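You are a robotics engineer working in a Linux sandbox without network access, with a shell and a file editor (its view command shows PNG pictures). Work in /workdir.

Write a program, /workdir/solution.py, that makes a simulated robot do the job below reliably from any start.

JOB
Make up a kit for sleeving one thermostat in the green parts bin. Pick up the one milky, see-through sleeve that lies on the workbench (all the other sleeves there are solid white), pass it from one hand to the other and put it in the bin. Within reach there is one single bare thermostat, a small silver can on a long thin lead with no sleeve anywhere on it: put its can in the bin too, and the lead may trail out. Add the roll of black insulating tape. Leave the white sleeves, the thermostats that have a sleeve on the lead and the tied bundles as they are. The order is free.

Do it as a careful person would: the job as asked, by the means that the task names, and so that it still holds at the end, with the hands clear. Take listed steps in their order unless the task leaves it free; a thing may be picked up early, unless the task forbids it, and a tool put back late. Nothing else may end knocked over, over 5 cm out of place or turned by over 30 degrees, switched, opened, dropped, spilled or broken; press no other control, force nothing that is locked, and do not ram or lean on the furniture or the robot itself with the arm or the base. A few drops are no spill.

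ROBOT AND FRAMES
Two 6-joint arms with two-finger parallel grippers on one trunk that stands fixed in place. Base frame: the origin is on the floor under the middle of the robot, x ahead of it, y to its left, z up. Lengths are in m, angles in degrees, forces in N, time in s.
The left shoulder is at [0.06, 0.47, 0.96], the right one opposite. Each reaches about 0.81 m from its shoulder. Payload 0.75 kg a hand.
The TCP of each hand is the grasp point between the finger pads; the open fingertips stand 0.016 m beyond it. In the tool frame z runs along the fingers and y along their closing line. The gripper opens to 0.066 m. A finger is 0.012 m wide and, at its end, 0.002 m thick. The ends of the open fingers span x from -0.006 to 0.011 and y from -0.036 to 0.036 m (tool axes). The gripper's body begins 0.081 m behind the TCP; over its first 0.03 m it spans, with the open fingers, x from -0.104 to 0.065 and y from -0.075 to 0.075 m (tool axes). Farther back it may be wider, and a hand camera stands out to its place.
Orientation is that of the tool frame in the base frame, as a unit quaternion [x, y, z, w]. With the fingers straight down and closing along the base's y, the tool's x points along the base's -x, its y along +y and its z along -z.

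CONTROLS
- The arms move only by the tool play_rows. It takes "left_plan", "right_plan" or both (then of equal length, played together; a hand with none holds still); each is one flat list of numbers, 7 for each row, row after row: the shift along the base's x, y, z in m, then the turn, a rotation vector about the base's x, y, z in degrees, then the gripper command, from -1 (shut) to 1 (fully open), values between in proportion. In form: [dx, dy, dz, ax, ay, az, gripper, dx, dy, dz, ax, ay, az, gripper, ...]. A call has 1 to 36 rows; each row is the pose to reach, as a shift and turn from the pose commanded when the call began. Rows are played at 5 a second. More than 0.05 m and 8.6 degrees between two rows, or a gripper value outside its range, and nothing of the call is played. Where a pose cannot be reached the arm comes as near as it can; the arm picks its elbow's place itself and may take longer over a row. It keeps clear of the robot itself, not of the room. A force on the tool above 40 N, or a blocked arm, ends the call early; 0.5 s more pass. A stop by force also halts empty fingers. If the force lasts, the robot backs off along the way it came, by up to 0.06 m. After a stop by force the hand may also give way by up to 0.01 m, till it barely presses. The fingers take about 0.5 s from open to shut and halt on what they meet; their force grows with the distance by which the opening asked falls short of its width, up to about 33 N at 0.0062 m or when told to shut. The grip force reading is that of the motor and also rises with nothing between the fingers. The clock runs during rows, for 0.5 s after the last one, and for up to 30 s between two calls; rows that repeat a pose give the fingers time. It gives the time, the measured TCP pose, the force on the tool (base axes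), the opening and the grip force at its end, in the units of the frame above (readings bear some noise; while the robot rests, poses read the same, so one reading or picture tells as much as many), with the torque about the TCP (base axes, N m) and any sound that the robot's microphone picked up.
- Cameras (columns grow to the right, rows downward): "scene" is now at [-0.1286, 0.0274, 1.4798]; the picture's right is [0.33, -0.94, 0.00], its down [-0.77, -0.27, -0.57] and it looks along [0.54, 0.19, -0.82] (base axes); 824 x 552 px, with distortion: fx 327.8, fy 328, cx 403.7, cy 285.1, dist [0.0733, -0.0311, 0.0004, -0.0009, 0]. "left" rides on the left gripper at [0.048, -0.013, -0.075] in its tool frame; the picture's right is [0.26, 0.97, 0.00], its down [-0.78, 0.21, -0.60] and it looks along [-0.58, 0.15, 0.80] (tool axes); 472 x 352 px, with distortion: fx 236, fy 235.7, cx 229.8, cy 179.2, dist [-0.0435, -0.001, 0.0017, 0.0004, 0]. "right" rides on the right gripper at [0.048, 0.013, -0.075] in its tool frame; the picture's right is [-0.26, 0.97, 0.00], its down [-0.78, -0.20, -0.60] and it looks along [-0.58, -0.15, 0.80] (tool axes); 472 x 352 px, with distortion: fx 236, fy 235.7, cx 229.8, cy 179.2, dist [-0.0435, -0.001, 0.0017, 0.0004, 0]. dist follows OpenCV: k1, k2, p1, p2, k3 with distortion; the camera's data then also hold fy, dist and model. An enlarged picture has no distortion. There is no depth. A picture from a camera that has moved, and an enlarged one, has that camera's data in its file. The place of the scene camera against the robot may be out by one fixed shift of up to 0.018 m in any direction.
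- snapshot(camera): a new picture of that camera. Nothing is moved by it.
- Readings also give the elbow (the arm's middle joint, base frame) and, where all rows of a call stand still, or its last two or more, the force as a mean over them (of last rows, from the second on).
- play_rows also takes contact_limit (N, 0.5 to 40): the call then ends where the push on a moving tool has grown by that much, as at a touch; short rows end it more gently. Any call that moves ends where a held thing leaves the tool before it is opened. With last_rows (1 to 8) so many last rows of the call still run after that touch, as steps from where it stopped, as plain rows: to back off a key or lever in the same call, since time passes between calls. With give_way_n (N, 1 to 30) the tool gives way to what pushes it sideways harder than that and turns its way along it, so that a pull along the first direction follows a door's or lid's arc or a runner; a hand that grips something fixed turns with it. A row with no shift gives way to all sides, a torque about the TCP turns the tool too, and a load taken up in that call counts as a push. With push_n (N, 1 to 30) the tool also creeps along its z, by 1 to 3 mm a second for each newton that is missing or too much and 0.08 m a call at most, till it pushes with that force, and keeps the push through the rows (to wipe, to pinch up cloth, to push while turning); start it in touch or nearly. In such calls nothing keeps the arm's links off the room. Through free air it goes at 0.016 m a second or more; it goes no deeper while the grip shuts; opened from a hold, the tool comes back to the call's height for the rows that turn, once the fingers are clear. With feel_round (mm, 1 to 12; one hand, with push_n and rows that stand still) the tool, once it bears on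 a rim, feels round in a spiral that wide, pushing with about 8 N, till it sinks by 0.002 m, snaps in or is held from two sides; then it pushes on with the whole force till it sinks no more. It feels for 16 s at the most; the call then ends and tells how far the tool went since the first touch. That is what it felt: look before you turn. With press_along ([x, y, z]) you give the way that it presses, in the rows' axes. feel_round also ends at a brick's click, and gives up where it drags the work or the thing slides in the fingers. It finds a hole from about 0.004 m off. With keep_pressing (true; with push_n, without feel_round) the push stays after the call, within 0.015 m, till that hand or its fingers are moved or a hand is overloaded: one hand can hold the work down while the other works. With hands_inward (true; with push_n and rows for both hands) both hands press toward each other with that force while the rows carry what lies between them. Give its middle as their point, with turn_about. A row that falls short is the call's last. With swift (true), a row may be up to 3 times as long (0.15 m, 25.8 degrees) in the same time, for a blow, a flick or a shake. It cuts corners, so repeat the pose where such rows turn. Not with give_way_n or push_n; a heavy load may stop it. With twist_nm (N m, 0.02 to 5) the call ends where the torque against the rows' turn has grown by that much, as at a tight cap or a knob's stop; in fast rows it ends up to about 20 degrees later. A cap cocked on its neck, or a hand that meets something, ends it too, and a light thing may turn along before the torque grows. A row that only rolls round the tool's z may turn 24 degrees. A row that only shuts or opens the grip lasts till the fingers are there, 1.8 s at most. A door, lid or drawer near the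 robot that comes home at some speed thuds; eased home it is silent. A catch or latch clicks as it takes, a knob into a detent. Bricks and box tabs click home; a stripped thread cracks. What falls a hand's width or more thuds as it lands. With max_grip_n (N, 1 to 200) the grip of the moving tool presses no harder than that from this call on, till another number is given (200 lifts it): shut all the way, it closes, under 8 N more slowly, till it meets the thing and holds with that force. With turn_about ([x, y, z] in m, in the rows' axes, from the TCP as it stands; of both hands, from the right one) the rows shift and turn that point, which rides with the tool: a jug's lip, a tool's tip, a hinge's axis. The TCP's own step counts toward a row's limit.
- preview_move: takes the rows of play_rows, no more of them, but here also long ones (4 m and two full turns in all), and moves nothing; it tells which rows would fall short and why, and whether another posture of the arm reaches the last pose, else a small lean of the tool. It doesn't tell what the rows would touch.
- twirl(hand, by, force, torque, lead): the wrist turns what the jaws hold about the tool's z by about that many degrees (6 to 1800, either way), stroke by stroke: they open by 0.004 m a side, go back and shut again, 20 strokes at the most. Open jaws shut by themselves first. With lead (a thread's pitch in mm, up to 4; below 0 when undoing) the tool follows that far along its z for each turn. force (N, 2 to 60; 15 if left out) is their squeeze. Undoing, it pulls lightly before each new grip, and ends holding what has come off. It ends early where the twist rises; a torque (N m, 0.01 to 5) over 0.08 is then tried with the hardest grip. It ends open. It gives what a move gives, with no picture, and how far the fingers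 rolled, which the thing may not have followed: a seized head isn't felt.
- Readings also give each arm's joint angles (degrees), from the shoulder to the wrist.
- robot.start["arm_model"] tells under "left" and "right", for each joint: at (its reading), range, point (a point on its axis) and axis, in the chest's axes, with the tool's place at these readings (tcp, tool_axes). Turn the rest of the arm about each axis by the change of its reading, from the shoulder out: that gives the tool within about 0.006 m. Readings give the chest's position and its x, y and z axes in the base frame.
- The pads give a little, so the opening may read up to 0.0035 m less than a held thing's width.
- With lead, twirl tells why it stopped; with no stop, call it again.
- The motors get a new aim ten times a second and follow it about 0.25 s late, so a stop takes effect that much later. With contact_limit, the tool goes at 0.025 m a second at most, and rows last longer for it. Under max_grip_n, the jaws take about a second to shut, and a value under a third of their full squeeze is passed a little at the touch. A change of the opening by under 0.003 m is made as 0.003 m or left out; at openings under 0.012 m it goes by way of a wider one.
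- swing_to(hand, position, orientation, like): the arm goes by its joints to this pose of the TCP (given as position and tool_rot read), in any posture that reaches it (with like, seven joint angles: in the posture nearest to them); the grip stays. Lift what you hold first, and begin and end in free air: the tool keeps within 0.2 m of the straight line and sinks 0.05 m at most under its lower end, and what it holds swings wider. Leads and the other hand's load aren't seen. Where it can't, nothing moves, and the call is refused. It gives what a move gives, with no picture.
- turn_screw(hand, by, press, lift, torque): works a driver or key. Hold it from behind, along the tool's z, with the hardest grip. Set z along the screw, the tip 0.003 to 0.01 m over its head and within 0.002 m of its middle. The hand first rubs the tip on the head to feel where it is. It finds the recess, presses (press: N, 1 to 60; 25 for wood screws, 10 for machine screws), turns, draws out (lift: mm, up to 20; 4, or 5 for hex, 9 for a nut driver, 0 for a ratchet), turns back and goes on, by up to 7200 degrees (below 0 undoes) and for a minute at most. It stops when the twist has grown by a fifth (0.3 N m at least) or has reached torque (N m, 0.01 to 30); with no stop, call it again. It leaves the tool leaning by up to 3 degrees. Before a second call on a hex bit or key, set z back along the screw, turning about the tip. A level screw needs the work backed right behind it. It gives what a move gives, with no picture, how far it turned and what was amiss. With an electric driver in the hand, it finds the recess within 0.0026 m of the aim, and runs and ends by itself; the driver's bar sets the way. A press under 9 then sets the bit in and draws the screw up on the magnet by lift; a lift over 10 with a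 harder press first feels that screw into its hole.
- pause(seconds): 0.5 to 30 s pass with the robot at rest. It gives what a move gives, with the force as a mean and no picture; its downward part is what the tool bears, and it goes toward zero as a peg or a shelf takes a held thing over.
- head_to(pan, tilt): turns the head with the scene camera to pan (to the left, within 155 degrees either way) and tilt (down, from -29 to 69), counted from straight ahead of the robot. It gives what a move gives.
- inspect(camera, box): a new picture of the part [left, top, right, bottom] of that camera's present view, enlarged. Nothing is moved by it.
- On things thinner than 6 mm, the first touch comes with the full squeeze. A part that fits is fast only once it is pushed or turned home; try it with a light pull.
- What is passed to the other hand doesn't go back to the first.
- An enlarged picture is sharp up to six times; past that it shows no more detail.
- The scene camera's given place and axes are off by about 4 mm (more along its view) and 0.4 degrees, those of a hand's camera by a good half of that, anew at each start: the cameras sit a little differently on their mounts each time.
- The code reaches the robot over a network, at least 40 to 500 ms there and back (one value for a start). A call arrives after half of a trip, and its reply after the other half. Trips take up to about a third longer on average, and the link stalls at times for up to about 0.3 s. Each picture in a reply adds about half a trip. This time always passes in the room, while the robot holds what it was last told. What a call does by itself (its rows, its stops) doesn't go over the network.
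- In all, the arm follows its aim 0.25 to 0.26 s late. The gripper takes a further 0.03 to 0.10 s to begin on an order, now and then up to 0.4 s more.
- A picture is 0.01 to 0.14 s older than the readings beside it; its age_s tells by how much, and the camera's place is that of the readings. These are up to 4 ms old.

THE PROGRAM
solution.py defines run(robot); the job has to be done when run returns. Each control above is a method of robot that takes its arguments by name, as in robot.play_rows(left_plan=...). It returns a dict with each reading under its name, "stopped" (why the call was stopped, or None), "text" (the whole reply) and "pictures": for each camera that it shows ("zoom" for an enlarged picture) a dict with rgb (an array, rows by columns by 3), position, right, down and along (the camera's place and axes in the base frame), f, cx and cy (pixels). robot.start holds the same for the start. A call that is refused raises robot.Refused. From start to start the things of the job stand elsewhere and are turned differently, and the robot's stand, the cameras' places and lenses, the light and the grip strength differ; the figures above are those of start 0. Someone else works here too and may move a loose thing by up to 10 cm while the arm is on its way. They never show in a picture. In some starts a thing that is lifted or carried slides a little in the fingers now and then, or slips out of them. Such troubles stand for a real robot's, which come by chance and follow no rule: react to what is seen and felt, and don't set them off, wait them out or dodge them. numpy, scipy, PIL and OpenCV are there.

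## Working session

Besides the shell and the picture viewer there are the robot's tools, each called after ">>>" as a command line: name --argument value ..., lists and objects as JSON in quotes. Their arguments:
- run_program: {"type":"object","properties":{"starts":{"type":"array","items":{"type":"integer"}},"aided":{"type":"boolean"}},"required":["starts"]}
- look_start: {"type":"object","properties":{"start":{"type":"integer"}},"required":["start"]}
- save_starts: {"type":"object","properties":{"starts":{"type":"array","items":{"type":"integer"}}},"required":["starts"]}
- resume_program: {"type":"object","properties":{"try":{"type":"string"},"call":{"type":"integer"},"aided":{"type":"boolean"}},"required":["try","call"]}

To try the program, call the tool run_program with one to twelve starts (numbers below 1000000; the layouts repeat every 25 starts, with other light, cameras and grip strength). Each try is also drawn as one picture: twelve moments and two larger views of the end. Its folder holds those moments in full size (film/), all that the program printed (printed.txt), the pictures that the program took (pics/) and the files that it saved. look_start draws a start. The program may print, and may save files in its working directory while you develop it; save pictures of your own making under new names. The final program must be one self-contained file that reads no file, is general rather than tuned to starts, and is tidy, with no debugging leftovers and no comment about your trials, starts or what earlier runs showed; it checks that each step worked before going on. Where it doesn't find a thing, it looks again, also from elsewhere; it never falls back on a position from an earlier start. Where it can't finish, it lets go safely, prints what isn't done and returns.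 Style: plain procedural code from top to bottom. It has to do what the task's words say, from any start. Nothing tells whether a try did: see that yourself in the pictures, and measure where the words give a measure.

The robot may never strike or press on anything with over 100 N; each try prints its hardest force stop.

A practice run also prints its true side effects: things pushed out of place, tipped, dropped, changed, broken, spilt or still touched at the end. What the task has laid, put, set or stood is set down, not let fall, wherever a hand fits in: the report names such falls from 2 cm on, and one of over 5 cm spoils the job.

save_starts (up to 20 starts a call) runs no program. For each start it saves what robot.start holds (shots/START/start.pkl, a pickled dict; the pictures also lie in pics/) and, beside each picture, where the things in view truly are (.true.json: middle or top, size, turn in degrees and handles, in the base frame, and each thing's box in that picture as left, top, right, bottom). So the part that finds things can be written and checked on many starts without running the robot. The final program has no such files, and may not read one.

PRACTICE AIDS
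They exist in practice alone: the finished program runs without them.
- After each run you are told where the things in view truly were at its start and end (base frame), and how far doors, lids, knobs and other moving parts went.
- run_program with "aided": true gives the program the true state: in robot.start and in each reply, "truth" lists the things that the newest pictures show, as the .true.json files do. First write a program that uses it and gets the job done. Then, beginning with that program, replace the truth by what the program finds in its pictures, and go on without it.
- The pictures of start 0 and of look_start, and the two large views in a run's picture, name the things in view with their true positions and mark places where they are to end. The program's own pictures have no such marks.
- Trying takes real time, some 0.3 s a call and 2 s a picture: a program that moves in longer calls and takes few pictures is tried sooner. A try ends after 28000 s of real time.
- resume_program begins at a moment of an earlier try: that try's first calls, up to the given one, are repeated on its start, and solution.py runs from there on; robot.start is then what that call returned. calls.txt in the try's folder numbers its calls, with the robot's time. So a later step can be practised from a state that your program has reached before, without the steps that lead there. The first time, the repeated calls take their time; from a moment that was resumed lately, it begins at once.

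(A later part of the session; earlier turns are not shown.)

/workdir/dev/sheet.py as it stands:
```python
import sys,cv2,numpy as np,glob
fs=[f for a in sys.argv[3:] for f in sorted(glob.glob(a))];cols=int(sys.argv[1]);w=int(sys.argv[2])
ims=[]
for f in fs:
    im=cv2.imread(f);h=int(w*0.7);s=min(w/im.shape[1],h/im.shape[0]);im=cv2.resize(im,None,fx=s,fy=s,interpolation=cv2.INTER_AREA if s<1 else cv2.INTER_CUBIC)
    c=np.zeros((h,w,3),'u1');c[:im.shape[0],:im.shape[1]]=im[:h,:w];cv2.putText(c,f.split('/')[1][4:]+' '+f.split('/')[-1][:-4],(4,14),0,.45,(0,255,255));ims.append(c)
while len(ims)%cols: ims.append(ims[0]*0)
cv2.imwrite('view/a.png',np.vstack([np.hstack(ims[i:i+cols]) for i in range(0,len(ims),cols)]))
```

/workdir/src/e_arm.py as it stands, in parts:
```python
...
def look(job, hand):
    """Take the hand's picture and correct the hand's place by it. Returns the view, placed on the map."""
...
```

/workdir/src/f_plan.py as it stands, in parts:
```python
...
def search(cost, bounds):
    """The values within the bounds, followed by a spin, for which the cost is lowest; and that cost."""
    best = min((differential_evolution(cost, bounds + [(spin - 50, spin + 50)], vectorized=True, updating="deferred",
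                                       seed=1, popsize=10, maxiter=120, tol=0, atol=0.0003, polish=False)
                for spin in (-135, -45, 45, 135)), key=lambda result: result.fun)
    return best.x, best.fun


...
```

>>> run_program --starts '[11,9,12,13,16,17,18,19,20,21]'

```text
start 11: the program ran to its end; ended at 526 s after 260 calls; force stops 2, the hardest at 40 N; side effects: none; picture: runs/020_start11/film.png
truly, at the start (base frame, m): milky sleeve middle [0.524, 0.04, 0.782], turned -90.0 degrees; green parts bin middle [0.58, -0.12, 0.842], turned -90.0 degrees; thermostat middle [0.617, 0.064, 0.789], turned -104.0 degrees; insulating tape middle [0.466, 0.048, 0.789], turned -96.0 degrees; lead wire middle [0.39, 0.203, 0.782]; half-fitted sleeve middle [0.382, 0.213, 0.782], turned 84.0 degrees; half-sleeved thermostat middle [0.402, -0.029, 0.789], turned 4.0 degrees; sleeved thermostat middle [0.438, 0.127, 0.789], turned -102.0 degrees; sleeved thermostat middle [0.472, 0.143, 0.789], turned -82.0 degrees; sleeved thermostat middle [0.463, 0.186, 0.789], turned -76.0 degrees; sleeved thermostat middle [0.451, 0.23, 0.789], turned -90.0 degrees; fitted sleeve middle [0.491, 0.125, 0.785], turned 5.0 degrees; sleeved thermostat middle [0.489, 0.172, 0.789], turned -130.0 degrees; fitted sleeve middle [0.526, 0.153, 0.785], turned 12.0 degrees; wide sleeve bundle middle [0.428, -0.428, 0.809], turned -90.0 degrees; fitted sleeve middle [0.517, 0.19, 0.785], turned 0.0 degrees
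truly, at the end (base frame, m): milky sleeve middle [0.533, -0.114, 0.79], turned 78.0 degrees; green parts bin middle [0.579, -0.12, 0.842], turned -90.0 degrees; thermostat middle [0.508, -0.066, 0.788], turned -172.0 degrees; insulating tape middle [0.574, -0.099, 0.793], turned -94.0 degrees; wide sleeve bundle middle [0.428, -0.428, 0.809], turned -90.0 degrees; sleeve middle [0.52, 0.383, 0.782], turned -44.0 degrees; half-fitted sleeve middle [0.382, 0.213, 0.782], turned 84.0 degrees; sleeve middle [0.523, 0.362, 0.782], turned 132.0 degrees; lead wire middle [0.39, 0.203, 0.782]; sleeve middle [0.547, 0.418, 0.782], turned 168.0 degrees; sleeved thermostat middle [0.451, 0.23, 0.789], turned -90.0 degrees; sleeve middle [0.547, 0.382, 0.784], turned -40.0 degrees
STOPPED stopped in row 2 (right hand): the force on the tool passed its limit at 40 N (the readings are from after the stop); the commanded pose is now the measured one 93.2
tape True True 129 | eeve False False 344 | STOPPED stopped in row 3 (right hand): the force on the tool passed its limit at 40 N (the readings are from after the stop); the commanded pose is now the measured one 390.6
eeve True True 408 | stat False False 452 | stat True True 521 |

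start 9: the program ran to its end; ended at 320 s after 137 calls; force stops 0; side effects: none; picture: runs/020_start9/film.png
truly, at the start (base frame, m): milky sleeve middle [0.524, 0.14, 0.782], turned -90.0 degrees; green parts bin middle [0.58, -0.02, 0.842], turned -90.0 degrees; thermostat middle [0.617, 0.164, 0.789], turned -104.0 degrees; insulating tape middle [0.462, 0.143, 0.789], turned 11.0 degrees; half-sleeved thermostat middle [0.402, 0.071, 0.789], turned 4.0 degrees; sleeved thermostat middle [0.438, 0.227, 0.789], turned -102.0 degrees; lead wire middle [0.39, 0.303, 0.782]; half-fitted sleeve middle [0.382, 0.313, 0.782], turned 84.0 degrees; sleeved thermostat middle [0.472, 0.243, 0.789], turned -82.0 degrees; sleeved thermostat middle [0.463, 0.286, 0.789], turned -76.0 degrees; fitted sleeve middle [0.491, 0.225, 0.785], turned 5.0 degrees; sleeved thermostat middle [0.489, 0.272, 0.789], turned -130.0 degrees; sleeved thermostat middle [0.451, 0.33, 0.789], turned -90.0 degrees; wide sleeve bundle middle [0.428, -0.328, 0.809], turned -90.0 degrees; fitted sleeve middle [0.526, 0.253, 0.785], turned 12.0 degrees; fitted sleeve middle [0.537, 0.248, 0.788], turned -20.0 degrees
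truly, at the end (base frame, m): milky sleeve middle [0.547, -0.004, 0.786], turned 141.0 degrees; green parts bin middle [0.579, -0.02, 0.842], turned -90.0 degrees; insulating tape middle [0.537, -0.036, 0.793], turned -19.0 degrees; wide sleeve bundle middle [0.428, -0.328, 0.809], turned -90.0 degrees; half-fitted sleeve middle [0.382, 0.313, 0.782], turned 84.0 degrees; lead wire middle [0.39, 0.303, 0.782]; sleeved thermostat middle [0.451, 0.33, 0.789], turned -90.0 degrees; sleeved thermostat middle [0.463, 0.286, 0.789], turned -76.0 degrees; sleeve middle [0.52, 0.483, 0.782], turned -44.0 degrees; sleeve middle [0.524, 0.462, 0.782], turned 132.0 degrees; sleeve middle [0.518, 0.389, 0.782], turned -157.0 degrees; fitted sleeve middle [0.504, 0.322, 0.785], turned -13.0 degrees; sleeved thermostat middle [0.438, 0.227, 0.789], turned -102.0 degrees; sleeve middle [0.547, 0.482, 0.784], turned -40.0 degrees; sleeved thermostat middle [0.489, 0.272, 0.789], turned -130.0 degrees; sleeve middle [0.547, 0.518, 0.782], turned 168.0 degrees
tape True True 117 | eeve True True 217 | stat False False 259 | stat True True 314 |

start 12: the program ran to its end; ended at 333 s after 138 calls; force stops 0; side effects: none; picture: runs/020_start12/film.png
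truly, at the start (base frame, m): milky sleeve middle [0.524, 0.14, 0.782], turned -90.0 degrees; green parts bin middle [0.58, -0.02, 0.842], turned -90.0 degrees; thermostat middle [0.617, 0.164, 0.789], turned -104.0 degrees; insulating tape middle [0.451, 0.138, 0.789], turned -171.0 degrees; sleeved thermostat middle [0.438, 0.227, 0.789], turned -102.0 degrees; half-sleeved thermostat middle [0.402, 0.071, 0.789], turned 4.0 degrees; lead wire middle [0.39, 0.303, 0.782]; half-fitted sleeve middle [0.382, 0.313, 0.782], turned 84.0 degrees; sleeved thermostat middle [0.472, 0.243, 0.789], turned -82.0 degrees; sleeved thermostat middle [0.463, 0.286, 0.789], turned -76.0 degrees; fitted sleeve middle [0.491, 0.225, 0.785], turned 5.0 degrees; sleeved thermostat middle [0.489, 0.272, 0.789], turned -130.0 degrees; sleeved thermostat middle [0.451, 0.33, 0.789], turned -90.0 degrees; fitted sleeve middle [0.526, 0.253, 0.785], turned 12.0 degrees; fitted sleeve middle [0.537, 0.248, 0.788], turned -20.0 degrees; fitted sleeve middle [0.517, 0.29, 0.785], turned 0.0 degrees
truly, at the end (base frame, m): milky sleeve middle [0.54, -0.003, 0.79], turned 11.0 degrees; green parts bin middle [0.58, -0.02, 0.842], turned -90.0 degrees; thermostat middle [0.5, -0.02, 0.793], turned -113.0 degrees; insulating tape middle [0.531, -0.048, 0.793], turned 160.0 degrees; wide sleeve bundle middle [0.428, -0.328, 0.809], turned -90.0 degrees; half-fitted sleeve middle [0.382, 0.313, 0.782], turned 84.0 degrees; lead wire middle [0.39, 0.303, 0.782]; sleeved thermostat middle [0.451, 0.33, 0.789], turned -90.0 degrees; sleeved thermostat middle [0.463, 0.286, 0.789], turned -76.0 degrees; sleeve middle [0.52, 0.483, 0.782], turned -44.0 degrees; sleeve middle [0.524, 0.462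, 0.782], turned 132.0 degrees; sleeve middle [0.518, 0.389, 0.782], turned -157.0 degrees; fitted sleeve middle [0.504, 0.322, 0.785], turned -13.0 degrees; sleeved thermostat middle [0.438, 0.227, 0.789], turned -102.0 degrees; sleeve middle [0.547, 0.482, 0.784], turned -40.0 degrees; sleeved thermostat middle [0.489, 0.272, 0.789], turned -130.0 degrees
tape True True 119 | eeve True True 226 | stat False False 269 | stat True True 326 |

start 13: the program ran to its end; ended at 482 s after 213 calls; force stops 0; side effects: milky sleeve was let fall 4 cm into its place; picture: runs/020_start13/film.png
truly, at the start (base frame, m): milky sleeve middle [0.524, 0.14, 0.782], turned -90.0 degrees; green parts bin middle [0.58, -0.02, 0.842], turned -90.0 degrees; thermostat middle [0.617, 0.164, 0.789], turned -104.0 degrees; insulating tape middle [0.463, 0.134, 0.789], turned 67.0 degrees; half-sleeved thermostat middle [0.402, 0.071, 0.789], turned 4.0 degrees; sleeved thermostat middle [0.438, 0.227, 0.789], turned -102.0 degrees; lead wire middle [0.39, 0.303, 0.782]; half-fitted sleeve middle [0.382, 0.313, 0.782], turned 84.0 degrees; sleeved thermostat middle [0.472, 0.243, 0.789], turned -82.0 degrees; sleeved thermostat middle [0.463, 0.286, 0.789], turned -76.0 degrees; fitted sleeve middle [0.491, 0.225, 0.785], turned 5.0 degrees; sleeved thermostat middle [0.489, 0.272, 0.789], turned -130.0 degrees; sleeved thermostat middle [0.451, 0.33, 0.789], turned -90.0 degrees; fitted sleeve middle [0.526, 0.253, 0.785], turned 12.0 degrees; fitted sleeve middle [0.537, 0.248, 0.788], turned -20.0 degrees; fitted sleeve middle [0.517, 0.29, 0.785], turned 0.0 degrees
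truly, at the end (base frame, m): milky sleeve middle [0.527, -0.067, 0.786], turned -162.0 degrees; green parts bin middle [0.579, -0.02, 0.842], turned -90.0 degrees; insulating tape middle [0.538, 0.002, 0.793], turned 28.0 degrees; wide sleeve bundle middle [0.428, -0.328, 0.809], turned -90.0 degrees; half-fitted sleeve middle [0.383, 0.313, 0.782], turned 86.0 degrees; lead wire middle [0.391, 0.303, 0.782]; sleeved thermostat middle [0.451, 0.33, 0.789], turned -90.0 degrees; sleeved thermostat middle [0.463, 0.286, 0.789], turned -76.0 degrees; sleeve middle [0.52, 0.483, 0.782], turned -44.0 degrees; sleeve middle [0.524, 0.462, 0.782], turned 132.0 degrees; sleeve middle [0.518, 0.389, 0.782], turned -157.0 degrees; fitted sleeve middle [0.504, 0.322, 0.785], turned -13.0 degrees; sleeve middle [0.547, 0.482, 0.784], turned -40.0 degrees; sleeved thermostat middle [0.438, 0.227, 0.789], turned -102.0 degrees; sleeved thermostat middle [0.489, 0.272, 0.789], turned -130.0 degrees; sleeve middle [0.547, 0.518, 0.782], turned 168.0 degrees
tape True True 117 | eeve False False 168 | eeve False False 218 | eeve False False 279 | stat False False 317 | stat True True 371 | eeve True True 476 |

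start 16: the program ran to its end; ended at 338 s after 137 calls; force stops 0; side effects: none; picture: runs/020_start16/film.png
truly, at the start (base frame, m): milky sleeve middle [0.524, 0.09, 0.782], turned -90.0 degrees; green parts bin middle [0.58, -0.07, 0.842], turned -90.0 degrees; thermostat middle [0.617, 0.114, 0.789], turned -104.0 degrees; insulating tape middle [0.455, 0.081, 0.789], turned -11.0 degrees; half-sleeved thermostat middle [0.402, 0.021, 0.789], turned 4.0 degrees; sleeved thermostat middle [0.438, 0.177, 0.789], turned -102.0 degrees; lead wire middle [0.39, 0.253, 0.782]; half-fitted sleeve middle [0.382, 0.263, 0.782], turned 84.0 degrees; sleeved thermostat middle [0.472, 0.193, 0.789], turned -82.0 degrees; sleeved thermostat middle [0.463, 0.236, 0.789], turned -76.0 degrees; fitted sleeve middle [0.491, 0.175, 0.785], turned 5.0 degrees; sleeved thermostat middle [0.451, 0.28, 0.789], turned -90.0 degrees; sleeved thermostat middle [0.489, 0.222, 0.789], turned -130.0 degrees; fitted sleeve middle [0.526, 0.203, 0.785], turned 12.0 degrees; fitted sleeve middle [0.537, 0.198, 0.788], turned -20.0 degrees; fitted sleeve middle [0.517, 0.24, 0.785], turned 0.0 degrees
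truly, at the end (base frame, m): milky sleeve middle [0.523, -0.06, 0.79], turned 104.0 degrees; green parts bin middle [0.58, -0.07, 0.842], turned -90.0 degrees; thermostat middle [0.494, -0.046, 0.788], turned -128.0 degrees; insulating tape middle [0.576, -0.059, 0.793], turned -41.0 degrees; wide sleeve bundle middle [0.428, -0.378, 0.809], turned -90.0 degrees; half-fitted sleeve middle [0.382, 0.263, 0.782], turned 84.0 degrees; lead wire middle [0.39, 0.253, 0.782]; sleeved thermostat middle [0.451, 0.28, 0.789], turned -90.0 degrees; sleeve middle [0.52, 0.433, 0.782], turned -44.0 degrees; sleeve middle [0.524, 0.412, 0.782], turned 132.0 degrees; sleeve middle [0.518, 0.339, 0.782], turned -157.0 degrees; sleeve middle [0.547, 0.432, 0.784], turned -40.0 degrees; sleeve middle [0.547, 0.468, 0.782], turned 168.0 degrees; sleeved thermostat middle [0.463, 0.236, 0.789], turned -76.0 degrees; sleeve middle [0.556, 0.432, 0.782], turned -45.0 degrees; fitted sleeve middle [0.504, 0.272, 0.785], turned -13.0 degrees
tape True True 126 | eeve True True 229 | stat False False 272 | stat True True 331 |

start 17: the program ran to its end; ended at 349 s after 137 calls; force stops 0; side effects: none; picture: runs/020_start17/film.png
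truly, at the start (base frame, m): milky sleeve middle [0.574, 0.14, 0.782], turned -90.0 degrees; green parts bin middle [0.63, -0.02, 0.842], turned -90.0 degrees; thermostat middle [0.667, 0.164, 0.789], turned -104.0 degrees; insulating tape middle [0.51, 0.133, 0.789], turned 140.0 degrees; half-sleeved thermostat middle [0.452, 0.071, 0.789], turned 4.0 degrees; sleeved thermostat middle [0.488, 0.227, 0.789], turned -102.0 degrees; lead wire middle [0.44, 0.303, 0.782]; half-fitted sleeve middle [0.432, 0.313, 0.782], turned 84.0 degrees; sleeved thermostat middle [0.522, 0.243, 0.789], turned -82.0 degrees; sleeved thermostat middle [0.513, 0.286, 0.789], turned -76.0 degrees; fitted sleeve middle [0.541, 0.225, 0.785], turned 5.0 degrees; sleeved thermostat middle [0.501, 0.329, 0.789], turned -90.0 degrees; sleeved thermostat middle [0.539, 0.272, 0.789], turned -130.0 degrees; fitted sleeve middle [0.576, 0.253, 0.785], turned 12.0 degrees; fitted sleeve middle [0.567, 0.29, 0.785], turned 0.0 degrees; fitted sleeve middle [0.587, 0.248, 0.788], turned -20.0 degrees
truly, at the end (base frame, m): milky sleeve middle [0.609, -0.041, 0.786], turned 49.0 degrees; green parts bin middle [0.626, -0.018, 0.842], turned -91.0 degrees; insulating tape middle [0.579, 0.011, 0.793], turned 112.0 degrees; wide sleeve bundle middle [0.478, -0.328, 0.809], turned -90.0 degrees; half-fitted sleeve middle [0.432, 0.313, 0.782], turned 84.0 degrees; lead wire middle [0.44, 0.303, 0.782]; sleeved thermostat middle [0.501, 0.329, 0.789], turned -90.0 degrees; sleeved thermostat middle [0.513, 0.286, 0.789], turned -76.0 degrees
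tape True True 128 | eeve True True 237 | stat False False 281 | stat True True 342 |

start 18: the program ran to its end; ended at 402 s after 145 calls; force stops 0; side effects: none; picture: runs/020_start18/film.png
truly, at the start (base frame, m): milky sleeve middle [0.524, 0.14, 0.782], turned -90.0 degrees; green parts bin middle [0.58, -0.02, 0.842], turned -90.0 degrees; thermostat middle [0.617, 0.164, 0.789], turned -104.0 degrees; insulating tape middle [0.464, 0.134, 0.789], turned -80.0 degrees; sleeved thermostat middle [0.438, 0.227, 0.789], turned -102.0 degrees; half-sleeved thermostat middle [0.402, 0.071, 0.789], turned 4.0 degrees; lead wire middle [0.39, 0.303, 0.782]; half-fitted sleeve middle [0.382, 0.313, 0.782], turned 84.0 degrees; sleeved thermostat middle [0.472, 0.243, 0.789], turned -82.0 degrees; sleeved thermostat middle [0.463, 0.286, 0.789], turned -76.0 degrees; fitted sleeve middle [0.491, 0.225, 0.785], turned 5.0 degrees; sleeved thermostat middle [0.489, 0.272, 0.789], turned -130.0 degrees; sleeved thermostat middle [0.451, 0.33, 0.789], turned -90.0 degrees; fitted sleeve middle [0.526, 0.253, 0.785], turned 12.0 degrees; fitted sleeve middle [0.537, 0.248, 0.788], turned -20.0 degrees; fitted sleeve middle [0.517, 0.29, 0.785], turned 0.0 degrees
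truly, at the end (base frame, m): milky sleeve middle [0.474, -0.007, 0.786], turned 107.0 degrees; green parts bin middle [0.51, -0.023, 0.842], turned -90.0 degrees; thermostat middle [0.496, -0.024, 0.791], turned 168.0 degrees; insulating tape middle [0.451, -0.043, 0.793], turned -174.0 degrees; wide sleeve bundle middle [0.428, -0.328, 0.809], turned -90.0 degrees; half-fitted sleeve middle [0.382, 0.313, 0.782], turned 84.0 degrees; lead wire middle [0.39, 0.303, 0.782]; sleeved thermostat middle [0.451, 0.33, 0.789], turned -90.0 degrees; sleeved thermostat middle [0.463, 0.286, 0.789], turned -76.0 degrees; sleeve middle [0.52, 0.483, 0.782], turned -44.0 degrees; sleeve middle [0.524, 0.462, 0.782], turned 132.0 degrees; sleeve middle [0.518, 0.389, 0.782], turned -157.0 degrees; fitted sleeve middle [0.504, 0.322, 0.785], turned -13.0 degrees; sleeve middle [0.547, 0.482, 0.784], turned -40.0 degrees; sleeved thermostat middle [0.438, 0.227, 0.789], turned -102.0 degrees; sleeved thermostat middle [0.489, 0.272, 0.789], turned -130.0 degrees
tape False False 89 | tape True True 166 | eeve True True 281 | stat False False 327 | stat True True 395 |

start 19: the program ran to its end; ended at 384 s after 141 calls; force stops 1, the hardest at 40 N; side effects: none; picture: runs/020_start19/film.png
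truly, at the start (base frame, m): milky sleeve middle [0.524, 0.14, 0.782], turned -90.0 degrees; green parts bin middle [0.58, -0.02, 0.842], turned -90.0 degrees; thermostat middle [0.617, 0.164, 0.789], turned -104.0 degrees; insulating tape middle [0.457, 0.128, 0.789], turned 172.0 degrees; sleeved thermostat middle [0.438, 0.227, 0.789], turned -102.0 degrees; lead wire middle [0.39, 0.303, 0.782]; half-fitted sleeve middle [0.382, 0.313, 0.782], turned 84.0 degrees; half-sleeved thermostat middle [0.402, 0.071, 0.789], turned 4.0 degrees; sleeved thermostat middle [0.472, 0.243, 0.789], turned -82.0 degrees; sleeved thermostat middle [0.463, 0.286, 0.789], turned -76.0 degrees; fitted sleeve middle [0.491, 0.225, 0.785], turned 5.0 degrees; sleeved thermostat middle [0.451, 0.33, 0.789], turned -90.0 degrees; sleeved thermostat middle [0.489, 0.272, 0.789], turned -130.0 degrees; fitted sleeve middle [0.526, 0.253, 0.785], turned 12.0 degrees; fitted sleeve middle [0.517, 0.29, 0.785], turned 0.0 degrees; fitted sleeve middle [0.537, 0.248, 0.788], turned -19.0 degrees
truly, at the end (base frame, m): milky sleeve middle [0.594, -0.022, 0.786], turned 80.0 degrees; green parts bin middle [0.578, -0.019, 0.842], turned -91.0 degrees; insulating tape middle [0.543, -0.044, 0.793], turned 102.0 degrees; wide sleeve bundle middle [0.429, -0.328, 0.809], turned -90.0 degrees; half-fitted sleeve middle [0.382, 0.313, 0.782], turned 84.0 degrees; lead wire middle [0.39, 0.303, 0.782]; sleeved thermostat middle [0.451, 0.33, 0.789], turned -90.0 degrees; sleeved thermostat middle [0.463, 0.286, 0.789], turned -76.0 degrees; sleeve middle [0.52, 0.483, 0.782], turned -44.0 degrees; sleeve middle [0.523, 0.462, 0.782], turned 132.0 degrees; sleeve middle [0.518, 0.389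, 0.782], turned -157.0 degrees; fitted sleeve middle [0.504, 0.322, 0.785], turned -13.0 degrees; sleeve middle [0.547, 0.482, 0.784], turned -40.0 degrees; sleeved thermostat middle [0.438, 0.227, 0.789], turned -102.0 degrees; sleeve middle [0.547, 0.518, 0.782], turned 168.0 degrees; sleeved thermostat middle [0.489, 0.272, 0.789], turned -130.0 degrees
STOPPED stopped in row 3 (left hand): the force on the tool passed its limit at 40 N (the readings are from after the stop); the commanded pose is now the measured one 113.6
tape True True 137 | eeve True True 263 | stat False False 310 | stat True True 377 |

start 20: the program ran to its end; ended at 315 s after 135 calls; force stops 2, the hardest at 40 N; side effects: none; picture: runs/020_start20/film.png
truly, at the start (base frame, m): milky sleeve middle [0.524, 0.09, 0.782], turned -90.0 degrees; green parts bin middle [0.58, -0.07, 0.842], turned -90.0 degrees; thermostat middle [0.617, 0.114, 0.789], turned -104.0 degrees; insulating tape middle [0.44, 0.102, 0.789], turned 86.0 degrees; lead wire middle [0.39, 0.253, 0.782]; half-fitted sleeve middle [0.382, 0.263, 0.782], turned 84.0 degrees; sleeved thermostat middle [0.438, 0.177, 0.789], turned -102.0 degrees; sleeved thermostat middle [0.463, 0.236, 0.789], turned -76.0 degrees; sleeved thermostat middle [0.472, 0.193, 0.789], turned -82.0 degrees; sleeved thermostat middle [0.451, 0.28, 0.789], turned -90.0 degrees; half-sleeved thermostat middle [0.402, 0.021, 0.789], turned 4.0 degrees; sleeved thermostat middle [0.489, 0.222, 0.789], turned -130.0 degrees; fitted sleeve middle [0.491, 0.175, 0.785], turned 5.0 degrees; fitted sleeve middle [0.504, 0.272, 0.785], turned -13.0 degrees; fitted sleeve middle [0.517, 0.24, 0.785], turned 0.0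 degrees; fitted sleeve middle [0.526, 0.203, 0.785], turned 12.0 degrees
truly, at the end (base frame, m): milky sleeve middle [0.564, -0.052, 0.79], turned 111.0 degrees; green parts bin middle [0.58, -0.07, 0.842], turned -90.0 degrees; thermostat middle [0.491, -0.06, 0.791], turned -73.0 degrees; insulating tape middle [0.541, -0.085, 0.793], turned 83.0 degrees; wide sleeve bundle middle [0.428, -0.378, 0.809], turned -90.0 degrees; half-fitted sleeve middle [0.382, 0.263, 0.782], turned 84.0 degrees; lead wire middle [0.39, 0.253, 0.782]; sleeved thermostat middle [0.451, 0.28, 0.789], turned -90.0 degrees; sleeve middle [0.52, 0.433, 0.782], turned -44.0 degrees; sleeve middle [0.524, 0.412, 0.782], turned 132.0 degrees; sleeve middle [0.547, 0.432, 0.784], turned -40.0 degrees; sleeve middle [0.518, 0.339, 0.782], turned -157.0 degrees; sleeve middle [0.547, 0.468, 0.782], turned 168.0 degrees; sleeved thermostat middle [0.463, 0.236, 0.789], turned -76.0 degrees; sleeve middle [0.556, 0.432, 0.782], turned -45.0 degrees; sleeve middle [0.568, 0.428, 0.788], turned 2.0 degrees
STOPPED stopped in row 3 (right hand): the force on the tool passed its limit at 40 N (the readings are from after the stop); the commanded pose is now the measured one 93.1
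tape True True 109 | STOPPED stopped in row 4 (right hand): the force on the tool passed its limit at 40 N (the readings are from after the stop); the commanded pose is now the measured one 192.0
eeve True True 211 | stat False False 252 | stat True True 308 |

start 21: the program ran to its end; ended at 316 s after 137 calls; force stops 3, the hardest at 40 N; side effects: none; picture: runs/020_start21/film.png
truly, at the start (base frame, m): milky sleeve middle [0.524, 0.14, 0.782], turned -90.0 degrees; green parts bin middle [0.58, -0.02, 0.842], turned -90.0 degrees; thermostat middle [0.617, 0.164, 0.789], turned -104.0 degrees; insulating tape middle [0.463, 0.146, 0.789], turned -18.0 degrees; half-sleeved thermostat middle [0.402, 0.071, 0.789], turned 4.0 degrees; sleeved thermostat middle [0.438, 0.227, 0.789], turned -102.0 degrees; lead wire middle [0.39, 0.303, 0.782]; half-fitted sleeve middle [0.382, 0.313, 0.782], turned 84.0 degrees; wide sleeve bundle middle [0.429, -0.328, 0.809], turned -90.0 degrees; sleeved thermostat middle [0.472, 0.243, 0.789], turned -82.0 degrees; sleeved thermostat middle [0.463, 0.286, 0.789], turned -76.0 degrees; sleeved thermostat middle [0.451, 0.33, 0.789], turned -90.0 degrees; sleeved thermostat middle [0.489, 0.272, 0.789], turned -130.0 degrees; fitted sleeve middle [0.491, 0.225, 0.785], turned 5.0 degrees; fitted sleeve middle [0.526, 0.253, 0.785], turned 12.0 degrees; fitted sleeve middle [0.517, 0.29, 0.785], turned 0.0 degrees
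truly, at the end (base frame, m): milky sleeve middle [0.551, -0.007, 0.786], turned 132.0 degrees; green parts bin middle [0.576, -0.019, 0.842], turned -90.0 degrees; insulating tape middle [0.544, -0.052, 0.793], turned -79.0 degrees; wide sleeve bundle middle [0.429, -0.328, 0.809], turned -90.0 degrees; half-fitted sleeve middle [0.382, 0.313, 0.782], turned 84.0 degrees; lead wire middle [0.39, 0.303, 0.782]; sleeved thermostat middle [0.451, 0.33, 0.789], turned -90.0 degrees; sleeve middle [0.52, 0.483, 0.782], turned -44.0 degrees; sleeved thermostat middle [0.463, 0.286, 0.789], turned -76.0 degrees; sleeve middle [0.523, 0.462, 0.782], turned 132.0 degrees; sleeve middle [0.518, 0.389, 0.782], turned -157.0 degrees; fitted sleeve middle [0.504, 0.322, 0.785], turned -13.0 degrees; sleeve middle [0.547, 0.482, 0.784], turned -40.0 degrees; sleeved thermostat middle [0.438, 0.227, 0.789], turned -102.0 degrees; sleeve middle [0.547, 0.518, 0.782], turned 168.0 degrees; sleeved thermostat middle [0.489, 0.272, 0.789], turned -130.0 degrees
STOPPED stopped in row 3 (left hand): the force on the tool passed its limit at 40 N (the readings are from after the stop); the commanded pose is now the measured one 97.5
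tape True True 117 | STOPPED stopped in row 3 (right hand): the force on the tool passed its limit at 40 N (the readings are from after the stop); the commanded pose is now the measured one 196.4
STOPPED stopped in row 3 (right hand): the force on the tool passed its limit at 40 N (the readings are from after the stop); the commanded pose is now the measured one 197.6
eeve True True 214 | stat False False 255 | stat True True 309 |
```

```bash
cd /workdir && for s in 11 9 12 13 16 17 18 19 20 21; do echo $s $(grep "^area" runs/020_start$s/notes.txt | tr '\n' ';'); done; python3 dev/sheet.py 4 470 $(for s in 11 9 12 13 16 17 18 19 20 21; do ls runs/020_start$s/look*_floor.jpg | tail -1 | python3 -c "
import sys,re
f=sys.stdin.read().strip(); n=int(re.search(r'look(\d+)',f).group(1)); print(f[:f.rindex('/')]+'/look%02d.jpg'%(n-1))"; done)
```

```text
11 area 3320 True;area 465 True;area 885 True;
9 area 3640 True;area 311 True;area 776 True;
12 area 4135 True;area 659 True;area 1176 True;
13 area 3236 True;area 0 False;area 0 False;area 1106 True;area 1411 True;
16 area 3295 True;area 460 True;area 920 True;
17 area 3357 True;area 521 True;area 1348 True;
18 area 1.517e+04 True;area 384 True;area 585 True;
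19 area 4312 True;area 493 True;area 1709 True;
20 area 3324 True;area 415 True;area 714 True;
21 area 3975 True;area 499 True;area 1205 True;
```

View /workdir/view/a.png

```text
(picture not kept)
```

```bash
cd /workdir && awk '/===== milky sleeve 0/,/===== bare/' runs/020_start13/notes.txt | grep -v "^travel\|^sleeve?" | cut -c1-160
```

```text
===== milky sleeve 0 117
grip left 118.8 0.066 0.0656 0 None
move left 124 [3.3 0.3 1.8] [ 0.037  0.336 -0.036] 0.0656 False F 8
look left True [-1.1  0.5  0.5] [ 0.527 -0.343 -0.149] [2.2 2.4 2.2] 374/433 63/63
   -> look16 [0.4 0.2 1. ]
locate find_sleeve left True
move left 129 [-2.   0.7 -2.5] [-0.344 -0.115  0.   ] 0.0656 False F 9
grasp left [2 0 0] 0.001524 0 0
move right 135.2 [ 1.9  1.8 -2.8] [-0.917  0.344 -0.115] 0.066 False F 13
grip left 136.8 0.02 0.0199 0 None
move left 142.2 [ 0.9 -2.1  0.2] [ 0.13  -0.472 -0.213] 0.0199 False F 3
look left True [0.1 0.3 1.6] [-0.069 -0.154  0.109] [1.1 1.7 2. ] 460/513 20/20
   -> look17 [0.395 0.39  0.878]
sleeve evidence 26 0.6207 0.2308 [0. 0.]
move left 144.2 [ 0.5 -2.1 -0.6] [-0.053 -0.184 -0.352] 0.0199 False F 6
look left True [ 0.478  0.469 -0.364] [0.009 0.135 0.049] [0.9 1.8 2.3] 186/196 0/0
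   -> look18 [0.395 0.39  0.835]
sleeve evidence 26 0.7168 0.2692 [0. 0.]
move left 147.1 [ 0.4 -0.1  5.4] [-0.092 -0.311  0.119] 0.0189 True F 19
grip left 148.6 0 0.0003 28.2 None
grip left 150 0.02 0.0196 0 None
move left 152.2 [0.  2.4 1.8] [ 0.093 -0.285  0.321] 0.0204 False F 8
move left 158.2 [-1.6  2.   0.2] [ 0.229  0.458 -0.115] 0.0204 False F 11
chart -> 20 [ 0.578 -0.015  0.78 ] -0.4362 -0.007521
grip right 160.9 0.066 0.066 0 None
move right 167.9 [0.085 0.874 0.416] [0.659 0.049 0.231] 0.066 False F 22
look right True [0.183 0.112 0.272] [0.017 0.053 0.024] [1.2 1.2 0.7] 130/264 244/244
   -> look21 [ 0.515 -0.038  0.976]
area 0 False
===== milky sleeve 1 167.9
grip left 169.8 0.066 0.066 0 None
move left 175 [1.1 1.  1.7] [-0.173  0.383  0.223] 0.066 False F 16
look left True [-1.2 -0.2 -0.2] [ 0.004 -0.165 -0.254] [2.2 2.6 2.3] 362/428 72/72
   -> look23 [0.4 0.2 1. ]
locate find_sleeve left True
move left 180.3 [-0.6 -2.7 -0.9] [ 0.344 -0.229  0.   ] 0.066 False F 11
grasp left [1 0 0] 0.001339 0 0
move right 186.5 [-1.2 -0.4 -1.3] [-0.802 -0.115 -0.344] 0.066 False F 13
grip left 188.1 0.02 0.0202 0.1 None
move left 192.8 [ 2.2  0.9 -1.8] [-0.201 -0.101  0.164] 0.0202 False F 6
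look left True [-0.1  1.6  0.9] [-0.504  0.102  0.075] [1.3 2.1 1.9] 224/721 47/47
   -> look24 [0.397 0.418 0.875]
sleeve evidence 27 0.6219 0.07407 [0. 0.]
move left 194.8 [ 1.9 -0.6 -0. ] [-0.015  0.044  0.152] 0.0202 False F 6
look left True [ 0.487  0.111 -0.009] [ 0.092 -0.014 -0.048] [1.1 2.3 1.9] 186/253 0/0
   -> look25 [0.397 0.415 0.836]
sleeve evidence 26 0.6038 0.1923 [0. 0.]
move left 197.7 [-0.8 -0.2  5.8] [ 0.038 -0.653 -0.517] 0.019 True F 24
grip left 199.2 0 0 24.6 None
grip left 200.5 0.02 0.0189 0 None
move left 202.7 [0.218 0.75  0.574] [ 0.009 -0.326 -0.246] 0.0201 False F 10
move left 208.3 [-3.7  0.6  1.1] [-0.     0.344  0.   ] 0.0201 False F 11
chart -> 27 [ 0.578 -0.015  0.78 ] -0.4356 -0.007521
grip right 210.9 0.066 0.066 0.1 None
move right 217.9 [ 0.3 -0.9  3.6] [ 0.946 -0.16   0.313] 0.066 False F 10
look right True [-0.05  -0.027  0.028] [-0.033 -0.089  0.03 ] [1.2 1.2 0.7] 144/289 248/248
   -> look28 [ 0.515 -0.04   0.978]
area 0 False
===== milky sleeve 2 217.9
grip left 219.7 0.066 0.066 0 None
move left 224.9 [ 1.1 -0.7 -0.6] [-0.066  0.046  0.265] 0.066 False F 17
look left True [-1.  -0.3 -0.3] [-0.012 -0.139 -0.156] [2.2 2.7 2.2] 361/415 79/79
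   -> look30 [0.398 0.164 0.999]
locate find_sleeve left False
grip left 226.5 0.066 0.066 0 None
move left 230.1 [-1.1 -0.3 -2.3] [ 0.502  0.149 -0.253] 0.066 False F 5
look left True [ 0.6  0.3 -1. ] [-0.191  0.098  0.063] [1.8 1.7 1.6] 413/448 265/265
   -> look31 [0.438 0.125 0.977]
locate find_sleeve left False
grip left 231.8 0.066 0.066 0.2 None
move left 235.4 [-0.8  0.9 -2.5] [-0.172  0.948  0.175] 0.066 False F 8
look left True [ 0.74   0.083 -0.037] [ 0.213 -0.16   0.005] [2.2 1.9 1.3] 381/497 85/85
   -> look32 [0.518 0.206 0.977]
locate find_sleeve left False
grip left 237.1 0.066 0.066 0.2 None
move left 243.9 [0.2 0.4 4.3] [-0.404 -0.893  0.045] 0.066 False F 15
look left True [-1.5 -0.4  1.8] [ 0.036  0.401 -0.028] [1.7 1.6 1.5] 460/606 356/356
   -> look33 [0.477 0.225 0.986]
locate find_sleeve left False
move left 250.4 [-1.6 -0.9  1. ] [ 0.229 -0.115 -0.115] 0.066 False F 6
grip right 251.6 0.066 0.066 0 None
move right 260.2 [-0.7 -2.  -3.7] [-0.898  0.096 -0.326] 0.066 False F 17
look right True [-1.4  2.  -0.2] [ 0.727  0.624 -0.368] [1.9 2.5 2.1] 197/333 364/364
   -> look34 [ 0.4 -0.1  1. ]
locate find_sleeve right False
grip right 261.9 0.066 0.066 0 None
move right 265 [-0.434 -0.411  0.708] [-0.093 -0.206 -0.2  ] 0.066 False F 19
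look right True [-2.3  3.1  0.4] [-0.102  0.003 -0.327] [1.5 1.2 1.7] 302/368 265/265
   -> look35 [0.4 0.  1. ]
locate find_sleeve right False
grip right 266.8 0.066 0.066 0.1 None
move right 270.9 [ 0.3  1.7 -3.6] [ 0.443 -0.083 -0.054] 0.066 False F 21
look right True [-1.3 -0.2 -0.4] [-0.081  0.348  0.202] [1.9 2.2 2.1] 127/199 151/151
   -> look36 [ 0.407 -0.063  0.996]
locate find_sleeve right False
move right 277.9 [ 1.4 -1.2  1.3] [-0.573  0.115  0.344] 0.066 False F 12
chart -> 37 [ 0.578 -0.013  0.78 ] -0.5091 -0.007521
===== bare thermostat 0 279.2
```

```bash
cd /workdir && R=runs/020_start13; grep -n "sleeve?\|^chart\|=====" $R/notes.txt | cut -c1-140 | awk '!s[substr($0,index($0,":"),30)]++' | head -50; ls $R/*chart*.jpg; python3 dev/sheet.py 3 630 $R/look01_chart.jpg $R/look13_chart.jpg $R/look16.jpg $R/look18.jpg $R/look19_at_grasp.jpg $R/look30.jpg
```

```text
3:chart -> 01 [ 0.579 -0.015  0.78 ] -0.3571 -0.007521
31:===== tape 0 47.9
63:chart -> 13 [ 0.578 -0.015  0.78 ] -0.4357 -0.007521
70:===== milky sleeve 0 117
76:sleeve? [0.393 0.431 0.782] 0.6829 [0.094 0.168] [0. 0.]
97:chart -> 20 [ 0.578 -0.015  0.78 ] -0.4362 -0.007521
104:===== milky sleeve 1 167.9
110:sleeve? [0.392 0.425 0.782] 0.7073 [0.    0.789] [1. 0.]
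111:sleeve? [0.392 0.426 0.782] 0.7317 [0.    0.757] [1. 0.]
112:sleeve? [0.392 0.427 0.782] 0.6341 [0.    0.703] [1. 0.]
113:sleeve? [0.391 0.43  0.782] 0.6829 [0.    0.404] [1. 0.]
114:sleeve? [0.391 0.431 0.782] 0.7073 [0.    0.338] [1. 0.]
115:sleeve? [0.391 0.433 0.782] 0.6098 [0.    0.279] [1. 0.]
116:sleeve? [0.384 0.463 0.782] 0.6098 [0.352 0.   ] [0. 1.]
117:sleeve? [0.385 0.462 0.782] 0.6341 [0.343 0.   ] [0. 1.]
118:sleeve? [0.386 0.454 0.782] 0.6341 [-0.006  0.   ] [0. 1.]
139:chart -> 27 [ 0.578 -0.015  0.78 ] -0.4356 -0.007521
146:===== milky sleeve 2 217.9
152:sleeve? [0.394 0.431 0.782] 0.6098 [0.    0.339] [1. 0.]
153:sleeve? [0.394 0.432 0.782] 0.6341 [0.    0.345] [1. 0.]
166:sleeve? [0.671 0.207 0.782] 0.878 [0.33  0.344] [0. 0.]
167:sleeve? [0.671 0.208 0.782] 0.878 [0.328 0.344] [0. 0.]
168:sleeve? [0.686 0.194 0.782] 0.9512 [0.379 0.269] [0. 0.]
169:sleeve? [0.685 0.195 0.782] 0.9268 [0.389 0.259] [0. 0.]
170:sleeve? [0.698 0.18  0.782] 0.8293 [0.357 0.01 ] [0. 0.]
171:sleeve? [0.67  0.209 0.782] 0.8537 [0.304 0.344] [0. 0.]
172:sleeve? [0.669 0.209 0.782] 0.8293 [0.325 0.363] [0. 0.]
173:sleeve? [0.699 0.179 0.782] 0.8293 [0.36  0.003] [0. 0.]
174:sleeve? [0.684 0.196 0.782] 0.9024 [0.396 0.267] [0. 0.]
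176:sleeve? [0.7   0.178 0.782] 0.8293 [ 0.363 -0.002] [0. 0.]
177:sleeve? [0.687 0.193 0.782] 0.9268 [0.38  0.261] [0. 0.]
178:sleeve? [0.697 0.18  0.782] 0.8293 [0.37  0.285] [0. 0.]
179:sleeve? [0.672 0.206 0.782] 0.878 [0.32  0.333] [0. 0.]
180:sleeve? [0.701 0.177 0.782] 0.8293 [ 0.367 -0.005] [0. 0.]
181:sleeve? [0.696 0.181 0.782] 0.8537 [0.355 0.273] [0. 0.]
182:sleeve? [0.672 0.207 0.782] 0.878 [0.302 0.339] [0. 0.]
183:sleeve? [0.702 0.176 0.782] 0.8293 [ 0.364 -0.011] [0. 0.]
184:sleeve? [0.668 0.21  0.782] 0.8293 [0.304 0.363] [0. 0.]
185:sleeve? [0.658 0.218 0.782] 0.7805 [0.505 0.311] [0. 0.]
186:sleeve? [0.695 0.182 0.782] 0.7805 [0.369 0.273] [0. 0.]
187:sleeve? [0.688 0.192 0.782] 0.6585 [0.379 0.28 ] [0. 0.]
188:sleeve? [0.657 0.218 0.782] 0.7317 [0.49  0.318] [0. 0.]
190:sleeve? [0.667 0.211 0.782] 0.8293 [0.342 0.348] [0. 0.]
191:sleeve? [0.703 0.175 0.782] 0.7561 [0.371 0.003] [0. 0.]
192:sleeve? [0.683 0.197 0.782] 0.7073 [0.378 0.263] [0. 0.]
193:sleeve? [0.673 0.205 0.782] 0.8049 [0.33  0.329] [0. 0.]
194:sleeve? [0.708 0.167 0.782] 0.7073 [0.361 0.025] [0. 0.]
195:sleeve? [0.707 0.168 0.782] 0.7317 [0.356 0.027] [0. 0.]
196:sleeve? [0.695 0.184 0.782] 0.6829 [0.362 0.275] [0. 0.]
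197:sleeve? [0.673 0.206 0.782] 0.7805 [0.324 0.341] [0. 0.]
runs/020_start13/look01_chart.jpg
runs/020_start13/look13_chart.jpg
runs/020_start13/look20_chart.jpg
runs/020_start13/look27_chart.jpg
runs/020_start13/look37_chart.jpg
runs/020_start13/look41_chart.jpg
runs/020_start13/look48_chart.jpg
runs/020_start13/look60_chart.jpg
```

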